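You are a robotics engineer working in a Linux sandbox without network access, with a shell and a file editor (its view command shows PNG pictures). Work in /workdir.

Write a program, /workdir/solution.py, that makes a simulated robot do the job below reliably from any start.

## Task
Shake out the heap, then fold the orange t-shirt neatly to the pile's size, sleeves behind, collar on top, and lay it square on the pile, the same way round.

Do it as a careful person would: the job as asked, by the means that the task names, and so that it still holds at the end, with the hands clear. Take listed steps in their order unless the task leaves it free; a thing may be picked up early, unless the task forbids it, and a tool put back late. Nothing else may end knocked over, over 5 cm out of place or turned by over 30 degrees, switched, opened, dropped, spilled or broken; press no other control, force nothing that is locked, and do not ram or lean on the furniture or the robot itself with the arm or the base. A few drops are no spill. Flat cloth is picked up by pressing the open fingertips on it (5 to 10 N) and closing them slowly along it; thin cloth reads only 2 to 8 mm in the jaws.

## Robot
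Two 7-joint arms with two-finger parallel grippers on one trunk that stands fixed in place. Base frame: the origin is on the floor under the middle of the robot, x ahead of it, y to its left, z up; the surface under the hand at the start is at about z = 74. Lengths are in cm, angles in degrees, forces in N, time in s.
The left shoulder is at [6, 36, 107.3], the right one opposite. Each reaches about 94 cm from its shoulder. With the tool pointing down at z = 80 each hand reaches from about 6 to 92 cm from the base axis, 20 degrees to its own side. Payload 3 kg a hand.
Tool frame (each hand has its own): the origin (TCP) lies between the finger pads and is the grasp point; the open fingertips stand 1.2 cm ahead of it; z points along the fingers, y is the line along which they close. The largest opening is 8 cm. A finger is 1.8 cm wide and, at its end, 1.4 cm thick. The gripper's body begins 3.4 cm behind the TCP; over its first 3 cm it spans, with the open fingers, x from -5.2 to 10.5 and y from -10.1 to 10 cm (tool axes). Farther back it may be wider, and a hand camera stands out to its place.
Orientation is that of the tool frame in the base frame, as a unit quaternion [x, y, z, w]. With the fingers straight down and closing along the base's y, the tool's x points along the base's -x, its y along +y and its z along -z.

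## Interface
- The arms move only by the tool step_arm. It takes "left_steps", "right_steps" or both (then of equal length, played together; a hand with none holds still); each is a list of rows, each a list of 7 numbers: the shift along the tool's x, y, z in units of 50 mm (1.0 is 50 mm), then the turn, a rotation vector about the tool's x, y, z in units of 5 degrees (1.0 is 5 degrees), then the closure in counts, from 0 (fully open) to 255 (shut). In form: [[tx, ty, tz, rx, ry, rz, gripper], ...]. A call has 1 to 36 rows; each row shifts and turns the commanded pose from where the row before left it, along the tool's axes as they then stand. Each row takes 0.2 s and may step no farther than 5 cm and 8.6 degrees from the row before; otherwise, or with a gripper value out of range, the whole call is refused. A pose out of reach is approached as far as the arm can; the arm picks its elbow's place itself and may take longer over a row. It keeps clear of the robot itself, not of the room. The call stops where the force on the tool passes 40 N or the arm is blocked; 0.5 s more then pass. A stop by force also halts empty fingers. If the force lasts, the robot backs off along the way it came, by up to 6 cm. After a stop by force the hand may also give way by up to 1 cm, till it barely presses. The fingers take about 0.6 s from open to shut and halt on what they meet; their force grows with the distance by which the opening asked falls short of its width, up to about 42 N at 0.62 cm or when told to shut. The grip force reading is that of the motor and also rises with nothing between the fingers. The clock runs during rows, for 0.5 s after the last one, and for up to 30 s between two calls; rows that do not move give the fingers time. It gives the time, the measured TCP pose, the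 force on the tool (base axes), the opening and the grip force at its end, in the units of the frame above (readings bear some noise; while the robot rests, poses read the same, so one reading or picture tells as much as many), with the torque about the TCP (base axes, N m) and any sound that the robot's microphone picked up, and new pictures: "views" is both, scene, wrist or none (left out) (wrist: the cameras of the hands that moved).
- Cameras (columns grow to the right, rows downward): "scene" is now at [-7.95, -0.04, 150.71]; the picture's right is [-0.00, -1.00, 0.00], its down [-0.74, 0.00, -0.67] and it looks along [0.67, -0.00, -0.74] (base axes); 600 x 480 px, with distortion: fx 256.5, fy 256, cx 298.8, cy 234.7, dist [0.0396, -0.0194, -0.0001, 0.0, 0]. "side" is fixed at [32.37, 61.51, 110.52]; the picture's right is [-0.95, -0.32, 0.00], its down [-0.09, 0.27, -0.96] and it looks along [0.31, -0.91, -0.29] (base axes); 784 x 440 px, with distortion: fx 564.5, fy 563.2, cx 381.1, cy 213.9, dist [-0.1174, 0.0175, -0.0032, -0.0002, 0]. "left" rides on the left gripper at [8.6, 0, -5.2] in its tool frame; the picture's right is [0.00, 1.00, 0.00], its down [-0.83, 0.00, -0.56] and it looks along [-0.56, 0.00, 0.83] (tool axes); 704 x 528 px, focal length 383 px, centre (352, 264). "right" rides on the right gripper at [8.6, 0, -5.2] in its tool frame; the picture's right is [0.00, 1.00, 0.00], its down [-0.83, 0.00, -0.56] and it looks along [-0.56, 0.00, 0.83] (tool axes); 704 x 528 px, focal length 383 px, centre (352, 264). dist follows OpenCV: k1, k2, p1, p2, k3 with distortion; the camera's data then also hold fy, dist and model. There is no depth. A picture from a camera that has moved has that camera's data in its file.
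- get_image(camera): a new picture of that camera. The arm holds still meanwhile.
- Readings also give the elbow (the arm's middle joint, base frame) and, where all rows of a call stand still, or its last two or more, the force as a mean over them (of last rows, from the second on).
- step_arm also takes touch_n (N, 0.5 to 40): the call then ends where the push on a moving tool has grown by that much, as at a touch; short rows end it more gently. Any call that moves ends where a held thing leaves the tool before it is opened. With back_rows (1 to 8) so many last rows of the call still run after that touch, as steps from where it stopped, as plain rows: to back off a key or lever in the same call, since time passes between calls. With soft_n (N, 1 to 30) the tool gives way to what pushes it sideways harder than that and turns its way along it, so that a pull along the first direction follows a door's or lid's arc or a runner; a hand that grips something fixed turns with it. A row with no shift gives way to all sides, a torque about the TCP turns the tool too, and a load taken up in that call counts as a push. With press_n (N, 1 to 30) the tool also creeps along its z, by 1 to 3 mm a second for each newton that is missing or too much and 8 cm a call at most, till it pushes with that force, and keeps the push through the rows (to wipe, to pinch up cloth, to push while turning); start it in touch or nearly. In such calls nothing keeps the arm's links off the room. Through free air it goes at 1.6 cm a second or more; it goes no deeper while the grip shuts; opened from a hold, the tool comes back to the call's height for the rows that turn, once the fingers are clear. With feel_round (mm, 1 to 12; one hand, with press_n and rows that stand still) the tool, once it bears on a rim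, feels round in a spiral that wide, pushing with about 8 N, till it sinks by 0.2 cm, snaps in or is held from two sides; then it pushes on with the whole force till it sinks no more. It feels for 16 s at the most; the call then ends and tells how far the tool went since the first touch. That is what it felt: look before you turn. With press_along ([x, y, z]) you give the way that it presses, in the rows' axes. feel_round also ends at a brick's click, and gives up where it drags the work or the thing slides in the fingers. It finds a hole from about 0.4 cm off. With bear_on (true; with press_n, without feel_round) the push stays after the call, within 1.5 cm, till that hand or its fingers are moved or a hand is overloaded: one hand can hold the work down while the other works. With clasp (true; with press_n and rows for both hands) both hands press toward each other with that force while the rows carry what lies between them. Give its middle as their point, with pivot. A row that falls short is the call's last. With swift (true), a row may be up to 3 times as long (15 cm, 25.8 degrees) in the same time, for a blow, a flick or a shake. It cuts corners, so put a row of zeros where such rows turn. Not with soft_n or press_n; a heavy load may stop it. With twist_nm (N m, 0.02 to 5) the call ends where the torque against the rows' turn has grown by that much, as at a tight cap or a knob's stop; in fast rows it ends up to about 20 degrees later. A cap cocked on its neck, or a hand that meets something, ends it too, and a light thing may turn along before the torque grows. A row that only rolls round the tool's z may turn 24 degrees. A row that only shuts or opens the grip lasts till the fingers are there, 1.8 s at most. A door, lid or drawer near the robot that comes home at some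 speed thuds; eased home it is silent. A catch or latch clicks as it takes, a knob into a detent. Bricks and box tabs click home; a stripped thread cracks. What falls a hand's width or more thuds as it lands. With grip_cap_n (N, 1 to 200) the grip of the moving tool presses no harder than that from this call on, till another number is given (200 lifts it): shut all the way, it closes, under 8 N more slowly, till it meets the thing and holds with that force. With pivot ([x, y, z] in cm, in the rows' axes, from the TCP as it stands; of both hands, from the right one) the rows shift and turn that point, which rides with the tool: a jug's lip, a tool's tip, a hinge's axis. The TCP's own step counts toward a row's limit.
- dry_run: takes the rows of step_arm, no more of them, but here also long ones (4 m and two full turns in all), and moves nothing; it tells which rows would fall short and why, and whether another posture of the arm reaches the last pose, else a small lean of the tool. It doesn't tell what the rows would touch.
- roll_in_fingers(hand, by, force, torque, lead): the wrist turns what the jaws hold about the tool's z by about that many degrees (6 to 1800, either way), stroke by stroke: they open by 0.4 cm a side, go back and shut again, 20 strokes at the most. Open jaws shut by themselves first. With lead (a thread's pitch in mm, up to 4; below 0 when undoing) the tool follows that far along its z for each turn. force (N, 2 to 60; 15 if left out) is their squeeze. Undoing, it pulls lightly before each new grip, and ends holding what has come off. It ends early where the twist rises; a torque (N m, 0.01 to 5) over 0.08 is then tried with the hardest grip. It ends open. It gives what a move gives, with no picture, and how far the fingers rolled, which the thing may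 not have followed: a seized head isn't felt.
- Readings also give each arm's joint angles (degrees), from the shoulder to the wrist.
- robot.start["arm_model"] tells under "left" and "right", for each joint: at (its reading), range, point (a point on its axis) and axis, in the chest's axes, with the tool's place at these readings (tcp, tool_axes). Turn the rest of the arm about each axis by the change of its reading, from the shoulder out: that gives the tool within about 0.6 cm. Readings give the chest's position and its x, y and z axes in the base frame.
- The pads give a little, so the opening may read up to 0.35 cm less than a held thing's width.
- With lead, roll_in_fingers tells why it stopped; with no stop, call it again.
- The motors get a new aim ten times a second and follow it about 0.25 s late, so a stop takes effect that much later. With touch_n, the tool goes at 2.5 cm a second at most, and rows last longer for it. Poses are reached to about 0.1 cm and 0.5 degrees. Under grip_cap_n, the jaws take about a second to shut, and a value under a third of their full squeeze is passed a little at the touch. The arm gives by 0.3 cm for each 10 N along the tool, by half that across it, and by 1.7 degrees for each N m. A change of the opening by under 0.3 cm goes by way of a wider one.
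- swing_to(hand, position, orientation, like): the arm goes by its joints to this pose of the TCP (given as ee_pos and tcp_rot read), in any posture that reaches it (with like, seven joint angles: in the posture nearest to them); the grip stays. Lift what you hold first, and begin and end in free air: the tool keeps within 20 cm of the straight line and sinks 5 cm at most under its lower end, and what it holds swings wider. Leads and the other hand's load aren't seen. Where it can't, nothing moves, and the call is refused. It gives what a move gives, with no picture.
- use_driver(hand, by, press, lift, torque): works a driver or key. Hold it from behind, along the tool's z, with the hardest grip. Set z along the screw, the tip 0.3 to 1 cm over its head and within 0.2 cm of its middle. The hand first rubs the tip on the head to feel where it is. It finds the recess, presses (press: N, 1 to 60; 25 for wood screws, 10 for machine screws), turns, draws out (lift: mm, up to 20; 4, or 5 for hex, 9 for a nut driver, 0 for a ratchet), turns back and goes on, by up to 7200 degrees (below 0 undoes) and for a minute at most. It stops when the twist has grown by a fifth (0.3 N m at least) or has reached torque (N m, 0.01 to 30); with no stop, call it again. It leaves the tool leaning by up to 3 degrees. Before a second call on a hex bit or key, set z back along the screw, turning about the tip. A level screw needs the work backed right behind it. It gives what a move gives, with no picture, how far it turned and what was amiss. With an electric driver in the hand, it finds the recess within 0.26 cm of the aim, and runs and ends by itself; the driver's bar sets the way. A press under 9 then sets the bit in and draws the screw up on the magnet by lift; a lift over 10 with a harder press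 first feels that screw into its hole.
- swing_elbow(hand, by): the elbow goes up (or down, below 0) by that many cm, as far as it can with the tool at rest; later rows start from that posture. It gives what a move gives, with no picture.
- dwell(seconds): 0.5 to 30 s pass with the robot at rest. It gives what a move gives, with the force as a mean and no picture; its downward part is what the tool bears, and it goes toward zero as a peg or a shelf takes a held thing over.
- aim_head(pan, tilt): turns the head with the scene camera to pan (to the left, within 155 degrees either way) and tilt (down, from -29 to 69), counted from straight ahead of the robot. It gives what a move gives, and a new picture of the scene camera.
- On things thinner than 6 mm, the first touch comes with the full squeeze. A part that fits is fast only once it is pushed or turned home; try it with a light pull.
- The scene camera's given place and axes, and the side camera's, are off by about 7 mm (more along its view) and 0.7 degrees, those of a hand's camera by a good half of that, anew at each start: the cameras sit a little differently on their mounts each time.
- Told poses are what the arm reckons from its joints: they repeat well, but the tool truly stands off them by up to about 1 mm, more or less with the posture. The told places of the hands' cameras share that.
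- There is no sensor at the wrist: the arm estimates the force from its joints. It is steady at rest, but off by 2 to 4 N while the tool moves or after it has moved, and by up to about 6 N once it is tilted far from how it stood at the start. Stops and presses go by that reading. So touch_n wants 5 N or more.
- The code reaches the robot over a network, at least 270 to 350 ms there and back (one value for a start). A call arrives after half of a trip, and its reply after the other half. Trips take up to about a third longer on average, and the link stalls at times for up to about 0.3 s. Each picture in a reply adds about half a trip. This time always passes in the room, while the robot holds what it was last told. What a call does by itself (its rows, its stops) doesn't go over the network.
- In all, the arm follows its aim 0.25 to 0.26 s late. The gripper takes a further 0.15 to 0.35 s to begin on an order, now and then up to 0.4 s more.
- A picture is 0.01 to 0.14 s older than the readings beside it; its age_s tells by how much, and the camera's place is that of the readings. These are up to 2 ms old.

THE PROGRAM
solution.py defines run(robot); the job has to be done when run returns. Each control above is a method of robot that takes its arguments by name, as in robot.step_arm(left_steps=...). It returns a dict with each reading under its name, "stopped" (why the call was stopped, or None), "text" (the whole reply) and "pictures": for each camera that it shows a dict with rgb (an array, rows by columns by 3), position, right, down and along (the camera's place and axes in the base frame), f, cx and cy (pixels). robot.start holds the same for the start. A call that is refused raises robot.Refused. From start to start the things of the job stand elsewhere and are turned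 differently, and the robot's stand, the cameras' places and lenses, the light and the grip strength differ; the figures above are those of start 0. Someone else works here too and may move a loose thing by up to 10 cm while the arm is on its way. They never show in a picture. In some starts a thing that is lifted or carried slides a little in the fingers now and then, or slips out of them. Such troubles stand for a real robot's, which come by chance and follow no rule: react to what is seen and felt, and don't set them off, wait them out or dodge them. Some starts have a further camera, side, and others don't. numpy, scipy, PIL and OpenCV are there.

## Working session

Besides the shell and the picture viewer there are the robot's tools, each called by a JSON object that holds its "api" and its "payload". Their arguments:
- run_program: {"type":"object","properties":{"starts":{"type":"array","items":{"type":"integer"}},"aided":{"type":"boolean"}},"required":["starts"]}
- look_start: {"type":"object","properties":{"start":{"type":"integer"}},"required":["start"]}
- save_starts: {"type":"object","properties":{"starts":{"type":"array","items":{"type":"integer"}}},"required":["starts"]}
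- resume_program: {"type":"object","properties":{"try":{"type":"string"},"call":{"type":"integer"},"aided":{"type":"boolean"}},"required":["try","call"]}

Start 0 reads:
time: 0.0
left_ee_pos: [49.1, 19.77, 104.75]
left_tcp_rot: [0.0, 1.0, 0.0, 0.0]
left_force: [0.0, 0.0, 0.0]
left_moment: [0.0, 0.0, 0.0]
left_finger_gap: 8.0
left_gripper_force: 0.0
left_joint angles: [14.0, -13.4, 6.4, 137.1, 1.8, 56.2, 19.3]
left_elbow: [6.41, 34.91, 139.9]
right_ee_pos: [52.49, -23.26, 101.04]
right_tcp_rot: [0.0, 1.0, -0.001, -0.002]
right_force: [0.0, 0.0, 0.0]
right_moment: [0.0, 0.0, 0.0]
right_finger_gap: 8.0
right_gripper_force: 0.1
right_joint angles: [9.8, -6.7, 5.5, 135.9, 0.8, 51.0, 14.7]
right_elbow: [10.28, -34.51, 139.59]
chest position: [-0.01, 0.01, 107.31]
chest axes: [[1.0, 0.0004, 0.0], [-0.0004, 1.0, 0.0], [0.0, 0.0, 1.0]]
head pan, tilt: [-0.3, 47.7]
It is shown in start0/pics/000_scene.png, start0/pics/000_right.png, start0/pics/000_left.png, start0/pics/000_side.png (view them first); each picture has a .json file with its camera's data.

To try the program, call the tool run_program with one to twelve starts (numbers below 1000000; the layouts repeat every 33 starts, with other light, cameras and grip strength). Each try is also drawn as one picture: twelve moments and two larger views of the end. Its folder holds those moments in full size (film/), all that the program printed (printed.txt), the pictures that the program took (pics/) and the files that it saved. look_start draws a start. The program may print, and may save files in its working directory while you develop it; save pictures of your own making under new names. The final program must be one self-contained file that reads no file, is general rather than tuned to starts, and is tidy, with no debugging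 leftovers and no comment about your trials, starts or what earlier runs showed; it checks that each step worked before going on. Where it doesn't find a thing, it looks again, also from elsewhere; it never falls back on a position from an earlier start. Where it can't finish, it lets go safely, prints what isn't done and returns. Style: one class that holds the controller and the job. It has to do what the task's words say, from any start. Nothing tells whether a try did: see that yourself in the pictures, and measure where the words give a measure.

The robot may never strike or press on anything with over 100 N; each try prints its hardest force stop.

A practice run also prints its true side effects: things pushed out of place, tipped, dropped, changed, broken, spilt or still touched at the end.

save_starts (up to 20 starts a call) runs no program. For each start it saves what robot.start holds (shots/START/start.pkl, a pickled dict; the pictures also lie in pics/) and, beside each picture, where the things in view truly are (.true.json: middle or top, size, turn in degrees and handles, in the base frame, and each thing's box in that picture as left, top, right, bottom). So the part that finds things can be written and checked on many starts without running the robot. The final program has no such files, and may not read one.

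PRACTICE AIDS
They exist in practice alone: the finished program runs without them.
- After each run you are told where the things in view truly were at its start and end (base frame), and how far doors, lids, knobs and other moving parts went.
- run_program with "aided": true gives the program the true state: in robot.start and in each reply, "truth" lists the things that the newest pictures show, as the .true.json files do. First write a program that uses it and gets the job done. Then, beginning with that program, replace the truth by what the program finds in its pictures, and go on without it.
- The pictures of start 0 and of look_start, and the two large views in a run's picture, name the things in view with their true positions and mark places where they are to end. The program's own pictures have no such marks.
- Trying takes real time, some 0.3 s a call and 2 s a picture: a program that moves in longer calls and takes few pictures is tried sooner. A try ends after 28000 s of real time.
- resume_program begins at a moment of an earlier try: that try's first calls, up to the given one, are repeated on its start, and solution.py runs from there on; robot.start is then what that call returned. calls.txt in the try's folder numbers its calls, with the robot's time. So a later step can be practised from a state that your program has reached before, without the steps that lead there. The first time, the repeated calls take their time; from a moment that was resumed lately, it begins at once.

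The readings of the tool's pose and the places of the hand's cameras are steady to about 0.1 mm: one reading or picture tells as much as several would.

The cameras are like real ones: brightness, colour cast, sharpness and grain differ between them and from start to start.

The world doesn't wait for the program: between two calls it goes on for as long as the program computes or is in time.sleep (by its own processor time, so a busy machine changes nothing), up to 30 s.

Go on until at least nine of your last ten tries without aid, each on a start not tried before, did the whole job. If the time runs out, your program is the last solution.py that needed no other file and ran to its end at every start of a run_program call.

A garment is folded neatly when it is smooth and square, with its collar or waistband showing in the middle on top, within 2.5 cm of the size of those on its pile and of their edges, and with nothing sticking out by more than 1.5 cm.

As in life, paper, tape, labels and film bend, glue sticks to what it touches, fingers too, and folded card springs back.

```bash
cd /workdir && ls -laR . | head -50 && cat start0/pics/*.json; nproc; free -g; python3 --version
```

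```text
.:
total 16
drwxr-xr-x  4 agent agent 4096 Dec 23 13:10 .
drwxr-xr-x 22 root  root  4096 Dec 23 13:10 ..
drwxr-xr-x  2 agent agent 4096 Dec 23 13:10 pics
drwxr-xr-x  3 agent agent 4096 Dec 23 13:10 start0

./pics:
total 8
drwxr-xr-x 2 agent agent 4096 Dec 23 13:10 .
drwxr-xr-x 4 agent agent 4096 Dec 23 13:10 ..

./start0:
total 12
drwxr-xr-x 3 agent agent 4096 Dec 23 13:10 .
drwxr-xr-x 4 agent agent 4096 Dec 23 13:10 ..
drwxr-xr-x 2 agent agent 4096 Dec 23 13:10 pics

./start0/pics:
total 1712
drwxr-xr-x 2 agent agent   4096 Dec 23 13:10 .
drwxr-xr-x 3 agent agent   4096 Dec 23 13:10 ..
-rw-r--r-- 1 agent agent    192 Jan  1  1970 000_left.json
-rw-r--r-- 1 agent agent 487489 Jan  1  1970 000_left.png
-rw-r--r-- 1 agent agent    196 Jan  1  1970 000_right.json
-rw-r--r-- 1 agent agent 440832 Jan  1  1970 000_right.png
-rw-r--r-- 1 agent agent    270 Jan  1  1970 000_scene.json
-rw-r--r-- 1 agent agent 416713 Jan  1  1970 000_scene.png
-rw-r--r-- 1 agent agent    275 Jan  1  1970 000_side.json
-rw-r--r-- 1 agent agent 376720 Jan  1  1970 000_side.png
{"position": [40.4, 19.78, 110.06], "right": [-0.0006, 1.0, 0.0006], "down": [0.8262, 0.0002, 0.5634], "along": [0.5634, 0.0008, -0.8262], "f": 382.6, "cx": 352.0, "cy": 264.0, "age_s": 0.019}{"position": [43.76, -23.31, 106.28], "right": [-0.0005, 1.0, -0.0005], "down": [0.8278, 0.0006, 0.5611], "along": [0.5611, -0.0002, -0.8278], "f": 382.6, "cx": 352.0, "cy": 264.0, "age_s": 0.051}{"position": [-7.95, -0.04, 150.71], "right": [-0.0041, -1.0, 0.0], "down": [-0.7401, 0.0031, -0.6725], "along": [0.6725, -0.0028, -0.7401], "f": 256.5, "cx": 298.8, "cy": 234.7, "fy": 256.0, "dist": [0.0396, -0.0194, -0.0001, 0.0, 0], "model": "radial", "age_s": 0.039}{"position": [32.37, 61.51, 110.52], "right": [-0.9458, -0.3248, 0.0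], "down": [-0.0932, 0.2713, -0.958], "along": [0.3112, -0.906, -0.2868], "f": 564.5, "cx": 381.1, "cy": 213.9, "fy": 563.2, "dist": [-0.1174, 0.0175, -0.0032, -0.0002, 0], "model": "radial", "age_s": 0.083}2
               total        used        free      shared  buff/cache   available
Mem:               3           0           3           0           0           3
Swap:              0           0           0
Python 3.13.15
```

View /workdir/start0/pics/000_scene.png

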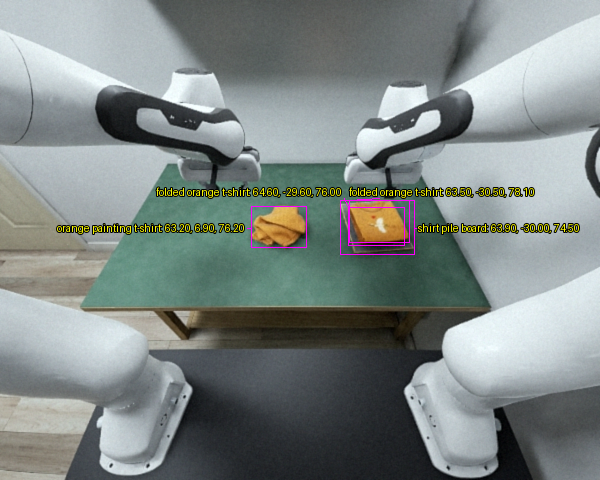

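View /workdir/start0/pics/000_right.png

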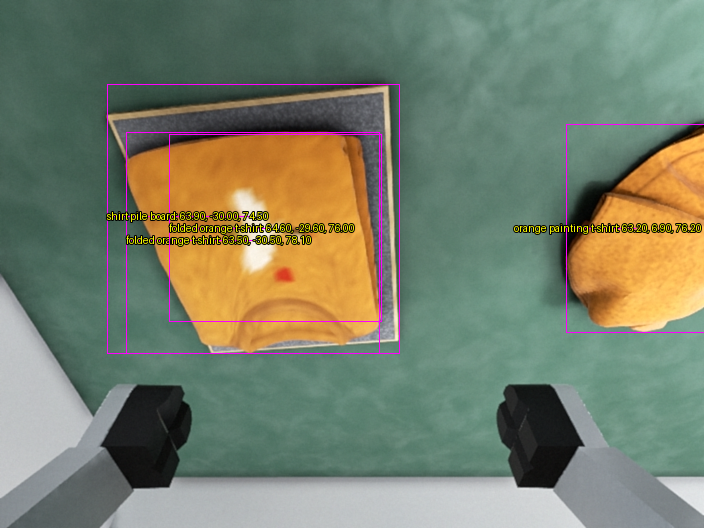

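View /workdir/start0/pics/000_left.png

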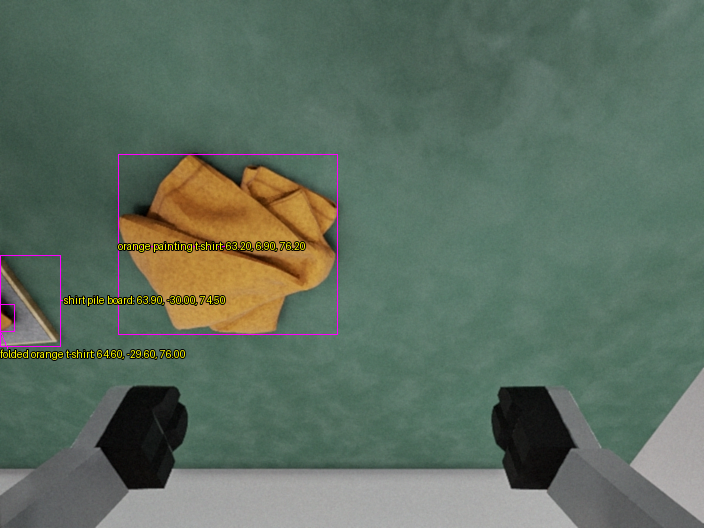

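View /workdir/start0/pics/000_side.png

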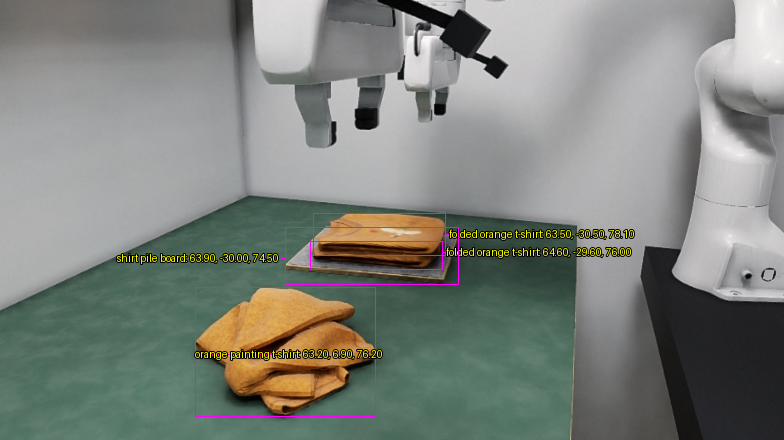

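{"api": "save_starts", "payload": {"starts": [0,1,2,3,4,5,6,7,8,9,10,11,12,13,14,15,16,17,18,19]}}

```text
shots/0: start.pkl, pics/000_scene.true.json, pics/000_right.true.json, pics/000_left.true.json, pics/000_side.true.json
shots/1: start.pkl, pics/000_scene.true.json, pics/000_right.true.json, pics/000_left.true.json, pics/000_side.true.json
shots/2: start.pkl, pics/000_scene.true.json, pics/000_right.true.json, pics/000_left.true.json, pics/000_side.true.json
shots/3: start.pkl, pics/000_scene.true.json, pics/000_right.true.json, pics/000_left.true.json, pics/000_side.true.json
shots/4: start.pkl, pics/000_scene.true.json, pics/000_right.true.json, pics/000_left.true.json, pics/000_side.true.json
shots/5: start.pkl, pics/000_scene.true.json, pics/000_right.true.json, pics/000_left.true.json, pics/000_side.true.json
shots/6: start.pkl, pics/000_scene.true.json, pics/000_right.true.json, pics/000_left.true.json, pics/000_side.true.json
shots/7: start.pkl, pics/000_scene.true.json, pics/000_right.true.json, pics/000_left.true.json, pics/000_side.true.json
shots/8: start.pkl, pics/000_scene.true.json, pics/000_right.true.json, pics/000_left.true.json, pics/000_side.true.json
shots/9: start.pkl, pics/000_scene.true.json, pics/000_right.true.json, pics/000_left.true.json, pics/000_side.true.json
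shots/10: start.pkl, pics/000_scene.true.json, pics/000_right.true.json, pics/000_left.true.json, pics/000_side.true.json
shots/11: start.pkl, pics/000_scene.true.json, pics/000_right.true.json, pics/000_left.true.json, pics/000_side.true.json
shots/12: start.pkl, pics/000_scene.true.json, pics/000_right.true.json, pics/000_left.true.json, pics/000_side.true.json
shots/13: start.pkl, pics/000_scene.true.json, pics/000_right.true.json, pics/000_left.true.json, pics/000_side.true.json
shots/14: start.pkl, pics/000_scene.true.json, pics/000_right.true.json, pics/000_left.true.json, pics/000_side.true.json
shots/15: start.pkl, pics/000_scene.true.json, pics/000_right.true.json, pics/000_left.true.json, pics/000_side.true.json
shots/16: start.pkl, pics/000_scene.true.json, pics/000_right.true.json, pics/000_left.true.json, pics/000_side.true.json
shots/17: start.pkl, pics/000_scene.true.json, pics/000_right.true.json, pics/000_left.true.json, pics/000_side.true.json
shots/18: start.pkl, pics/000_scene.true.json, pics/000_right.true.json, pics/000_left.true.json, pics/000_side.true.json
shots/19: start.pkl, pics/000_scene.true.json, pics/000_right.true.json, pics/000_left.true.json, pics/000_side.true.json
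```

{"api": "save_starts", "payload": {"starts": [20,21,22,23,24,25,26,27,28,29,30,31,32,33,34]}}

```text
shots/20: start.pkl, pics/000_scene.true.json, pics/000_right.true.json, pics/000_left.true.json, pics/000_side.true.json
shots/21: start.pkl, pics/000_scene.true.json, pics/000_right.true.json, pics/000_left.true.json, pics/000_side.true.json
shots/22: start.pkl, pics/000_scene.true.json, pics/000_right.true.json, pics/000_left.true.json, pics/000_side.true.json
shots/23: start.pkl, pics/000_scene.true.json, pics/000_right.true.json, pics/000_left.true.json, pics/000_side.true.json
shots/24: start.pkl, pics/000_scene.true.json, pics/000_right.true.json, pics/000_left.true.json, pics/000_side.true.json
shots/25: start.pkl, pics/000_scene.true.json, pics/000_right.true.json, pics/000_left.true.json, pics/000_side.true.json
shots/26: start.pkl, pics/000_scene.true.json, pics/000_right.true.json, pics/000_left.true.json, pics/000_side.true.json
shots/27: start.pkl, pics/000_scene.true.json, pics/000_right.true.json, pics/000_left.true.json, pics/000_side.true.json
shots/28: start.pkl, pics/000_scene.true.json, pics/000_right.true.json, pics/000_left.true.json, pics/000_side.true.json
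shots/29: start.pkl, pics/000_scene.true.json, pics/000_right.true.json, pics/000_left.true.json, pics/000_side.true.json
shots/30: start.pkl, pics/000_scene.true.json, pics/000_right.true.json, pics/000_left.true.json, pics/000_side.true.json
shots/31: start.pkl, pics/000_scene.true.json, pics/000_right.true.json, pics/000_left.true.json, pics/000_side.true.json
shots/32: start.pkl, pics/000_scene.true.json, pics/000_right.true.json, pics/000_left.true.json, pics/000_side.true.json
shots/33: start.pkl, pics/000_scene.true.json, pics/000_right.true.json, pics/000_left.true.json, pics/000_side.true.json
shots/34: start.pkl, pics/000_scene.true.json, pics/000_right.true.json, pics/000_left.true.json, pics/000_side.true.json
```

```bash
cd /workdir && ls -R shots/0; cat shots/0/pics/000_scene.true.json; echo; cat shots/1/pics/000_scene.true.json; echo; python3 -c "
import pickle
d=pickle.load(open('shots/0/start.pkl','rb'))
for k,v in d.items():
    if k=='pictures':
        for c,p in v.items(): print(c,{a:(b if a!='rgb' else b.shape) for a,b in p.items()})
    else: print(k,':',v)
"; pip list 2>/dev/null; which gcc g++ cc clang
```

```text
shots/0:
pics
start.pkl

shots/0/pics:
000_left.json
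000_left.png
000_left.true.json
000_right.json
000_right.png
000_right.true.json
000_scene.json
000_scene.png
000_scene.true.json
000_side.json
000_side.png
000_side.true.json
{"time_s": 0.0, "things": [{"name": "orange painting t-shirt", "centre": [63.2, 6.9, 76.2], "corners": [[52.2, 4.9, 75.5], [63.8, -2.6, 75.7], [73.8, 10.3, 75.0], [57.4, 18.4, 74.5]], "top_z": 80.5, "own_corners": [[58.2, 4.5, 74.3], [63.6, 7.5, 74.2], [66.6, 0.8, 74.1], [58.5, 18.3, 74.2]], "lies_open": 0.22, "neck": [67.7, 10.5, 74.2], "box": [251, 206, 306, 247]}, {"name": "folded orange t-shirt", "centre": [63.5, -30.5, 78.1], "size": [18.9, 22.9, 2.1], "yaw": -83.0, "tilt": 0, "foot_top_z": [77.1, 79.2], "box": [349, 200, 409, 242]}, {"name": "folded orange t-shirt", "centre": [64.6, -29.6, 76.0], "size": [18.9, 22.9, 2.1], "yaw": -86.0, "tilt": 0, "foot_top_z": [74.8, 77.2], "box": [348, 207, 404, 245]}, {"name": "shirt pile board", "centre": [63.9, -30.0, 74.5], "size": [22.0, 27.0, 1.0], "yaw": -85.0, "tilt": 0, "foot_top_z": [74.0, 75.0], "box": [340, 200, 414, 254]}]}
{"time_s": 0.0, "things": [{"name": "orange painting t-shirt", "centre": [60.0, 1.5, 76.2], "corners": [[49.0, -0.5, 75.5], [60.6, -8.0, 75.7], [70.5, 5.0, 75.0], [54.1, 13.0, 74.5]], "top_z": 80.5, "own_corners": [[55.0, -1.0, 74.3], [60.4, 2.1, 74.2], [63.5, -4.6, 74.1], [55.2, 12.9, 74.2]], "lies_open": 0.22, "neck": [64.5, 5.2, 74.2], "box": [233, 213, 300, 265]}, {"name": "folded orange t-shirt", "centre": [57.4, -38.6, 78.1], "size": [18.9, 22.9, 2.1], "yaw": -75.0, "tilt": 0, "foot_top_z": [77.1, 79.2], "box": [358, 204, 436, 260]}, {"name": "folded orange t-shirt", "centre": [58.4, -37.3, 76.0], "size": [18.9, 22.9, 2.1], "yaw": -78.0, "tilt": 0, "foot_top_z": [74.8, 77.2], "box": [354, 217, 430, 263]}, {"name": "shirt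 pile board", "centre": [57.8, -38.0, 74.5], "size": [22.0, 27.0, 1.0], "yaw": -77.0, "tilt": 0, "foot_top_z": [74.0, 75.0], "box": [343, 202, 443, 277]}]}
stopped : None
text : time: 0.0
left_ee_pos: [49.1, 19.77, 104.75]
left_tcp_rot: [0.0, 1.0, 0.0, 0.0]
left_force: [0.0, 0.0, 0.0]
left_moment: [0.0, 0.0, 0.0]
left_finger_gap: 8.0
left_gripper_force: 0.0
left_joint angles: [14.0, -13.4, 6.4, 137.1, 1.8, 56.2, 19.3]
left_elbow: [6.41, 34.91, 139.9]
right_ee_pos: [52.49, -23.26, 101.04]
right_tcp_rot: [0.0, 1.0, -0.001, -0.002]
right_force: [0.0, 0.0, 0.0]
right_moment: [0.0, 0.0, 0.0]
right_finger_gap: 8.0
right_gripper_force: 0.1
right_joint angles: [9.8, -6.7, 5.5, 135.9, 0.8, 51.0, 14.7]
right_elbow: [10.28, -34.51, 139.59]
chest position: [-0.01, 0.01, 107.31]
chest axes: [[1.0, 0.0004, 0.0], [-0.0004, 1.0, 0.0], [0.0, 0.0, 1.0]]
head pan, tilt: [-0.3, 47.7]
time : 0.0
left_ee_pos : [49.1, 19.77, 104.75]
left_tcp_rot : [0.0, 1.0, 0.0, 0.0]
left_force : [0.0, 0.0, 0.0]
left_moment : [0.0, 0.0, 0.0]
left_finger_gap : 8.0
left_gripper_force : 0.0
left_joint angles : [14.0, -13.4, 6.4, 137.1, 1.8, 56.2, 19.3]
left_elbow : [6.41, 34.91, 139.9]
right_ee_pos : [52.49, -23.26, 101.04]
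right_tcp_rot : [0.0, 1.0, -0.001, -0.002]
right_force : [0.0, 0.0, 0.0]
right_moment : [0.0, 0.0, 0.0]
right_finger_gap : 8.0
right_gripper_force : 0.1
right_joint angles : [9.8, -6.7, 5.5, 135.9, 0.8, 51.0, 14.7]
right_elbow : [10.28, -34.51, 139.59]
chest position : [-0.01, 0.01, 107.31]
chest axes : [[1.0, 0.0004, 0.0], [-0.0004, 1.0, 0.0], [0.0, 0.0, 1.0]]
head pan, tilt : [-0.3, 47.7]
scene {'position': array([-7.9500e+00, -4.0000e-02,  1.5071e+02]), 'right': array([-0.0041, -1.    ,  0.    ]), 'down': array([-0.7401,  0.0031, -0.6725]), 'along': array([ 0.6725, -0.0028, -0.7401]), 'f': 256.5, 'cx': 298.8, 'cy': 234.7, 'fy': 256.0, 'dist': array([ 0.0396, -0.0194, -0.0001,  0.    ,  0.    ]), 'model': 'radial', 'age_s': 0.039, 'rgb': (480, 600, 3)}
right {'position': array([ 43.76, -23.31, 106.28]), 'right': array([-5.e-04,  1.e+00, -5.e-04]), 'down': array([8.278e-01, 6.000e-04, 5.611e-01]), 'along': array([ 5.611e-01, -2.000e-04, -8.278e-01]), 'f': 382.6, 'cx': 352.0, 'cy': 264.0, 'age_s': 0.051, 'rgb': (528, 704, 3)}
left {'position': array([ 40.4 ,  19.78, 110.06]), 'right': array([-6.e-04,  1.e+00,  6.e-04]), 'down': array([8.262e-01, 2.000e-04, 5.634e-01]), 'along': array([ 5.634e-01,  8.000e-04, -8.262e-01]), 'f': 382.6, 'cx': 352.0, 'cy': 264.0, 'age_s': 0.019, 'rgb': (528, 704, 3)}
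side {'position': array([ 32.37,  61.51, 110.52]), 'right': array([-0.9458, -0.3248,  0.    ]), 'down': array([-0.0932,  0.2713, -0.958 ]), 'along': array([ 0.3112, -0.906 , -0.2868]), 'f': 564.5, 'cx': 381.1, 'cy': 213.9, 'fy': 563.2, 'dist': array([-0.1174,  0.0175, -0.0032, -0.0002,  0.    ]), 'model': 'radial', 'age_s': 0.083, 'rgb': (440, 784, 3)}
arm_model : {'left': {'at': [14.0, -13.38, 6.44, 137.08, 1.78, 56.25, 19.25], 'range': [[-164.0, 164.0], [-99.0, 99.0], [-164.0, 164.0], [6.0, 174.0], [-164.0, 164.0], [-33.0, 179.0], [-209.0, 119.0]], 'point': [[6.0, 36.0, 0.0], [6.0, 36.0, 0.0], [-1.09, 37.77, 30.74], [6.42, 34.94, 32.64], [40.8, 22.65, 18.15], [40.8, 22.65, 18.15], [49.1, 19.75, 7.44]], 'axis': [[0.0, 0.0, -1.0], [0.2419, 0.9703, 0.0], [0.2245, -0.0559, -0.9729], [0.3462, 0.9378, 0.0259], [-0.7847, 0.2743, 0.5559], [0.3301, 0.944, 0.0001], [0.0003, -0.0002, 1.0]], 'slides': [False, False, False, False, False, False, False], 'tcp': [49.1, 19.75, -2.56], 'tool_axes': [[-1.0, 0.0003, 0.0003], [0.0003, 1.0, 0.0002], [-0.0003, 0.0002, -1.0]]}, 'right': {'at': [9.77, -6.75, 5.49, 135.94, 0.8, 50.97, 14.73], 'range': [[-164.0, 164.0], [-99.0, 99.0], [-164.0, 164.0], [6.0, 174.0], [-164.0, 164.0], [-33.0, 179.0], [-209.0, 119.0]], 'point': [[6.0, -36.0, 0.0], [6.0, -36.0, 0.0], [2.34, -36.63, 31.38], [10.24, -34.47, 32.35], [44.03, -25.48, 14.45], [44.03, -25.48, 14.45], [52.51, -23.26, 3.72]], 'axis': [[0.0, 0.0, 1.0], [-0.1698, 0.9855, 0.0], [-0.1158, -0.0199, 0.9931], [-0.2626, 0.9648, -0.0112], [0.7493, 0.1966, -0.6324], [-0.254, 0.9672, -0.0004], [-0.0032, -0.0012, -1.0]], 'slides': [False, False, False, False, False, False, False], 'tcp': [52.48, -23.27, -6.28], 'tool_axes': [[-1.0, 0.0002, 0.0032], [0.0002, 1.0, -0.0012], [-0.0032, -0.0012, -1.0]]}}which: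 no gcc in (/usr/local/sbin:/usr/local/bin:/usr/sbin:/usr/bin:/sbin:/bin)
which: no g++ in (/usr/local/sbin:/usr/local/bin:/usr/sbin:/usr/bin:/sbin:/bin)
which: no cc in (/usr/local/sbin:/usr/local/bin:/usr/sbin:/usr/bin:/sbin:/bin)
which: no clang in (/usr/local/sbin:/usr/local/bin:/usr/sbin:/usr/bin:/sbin:/bin)
```

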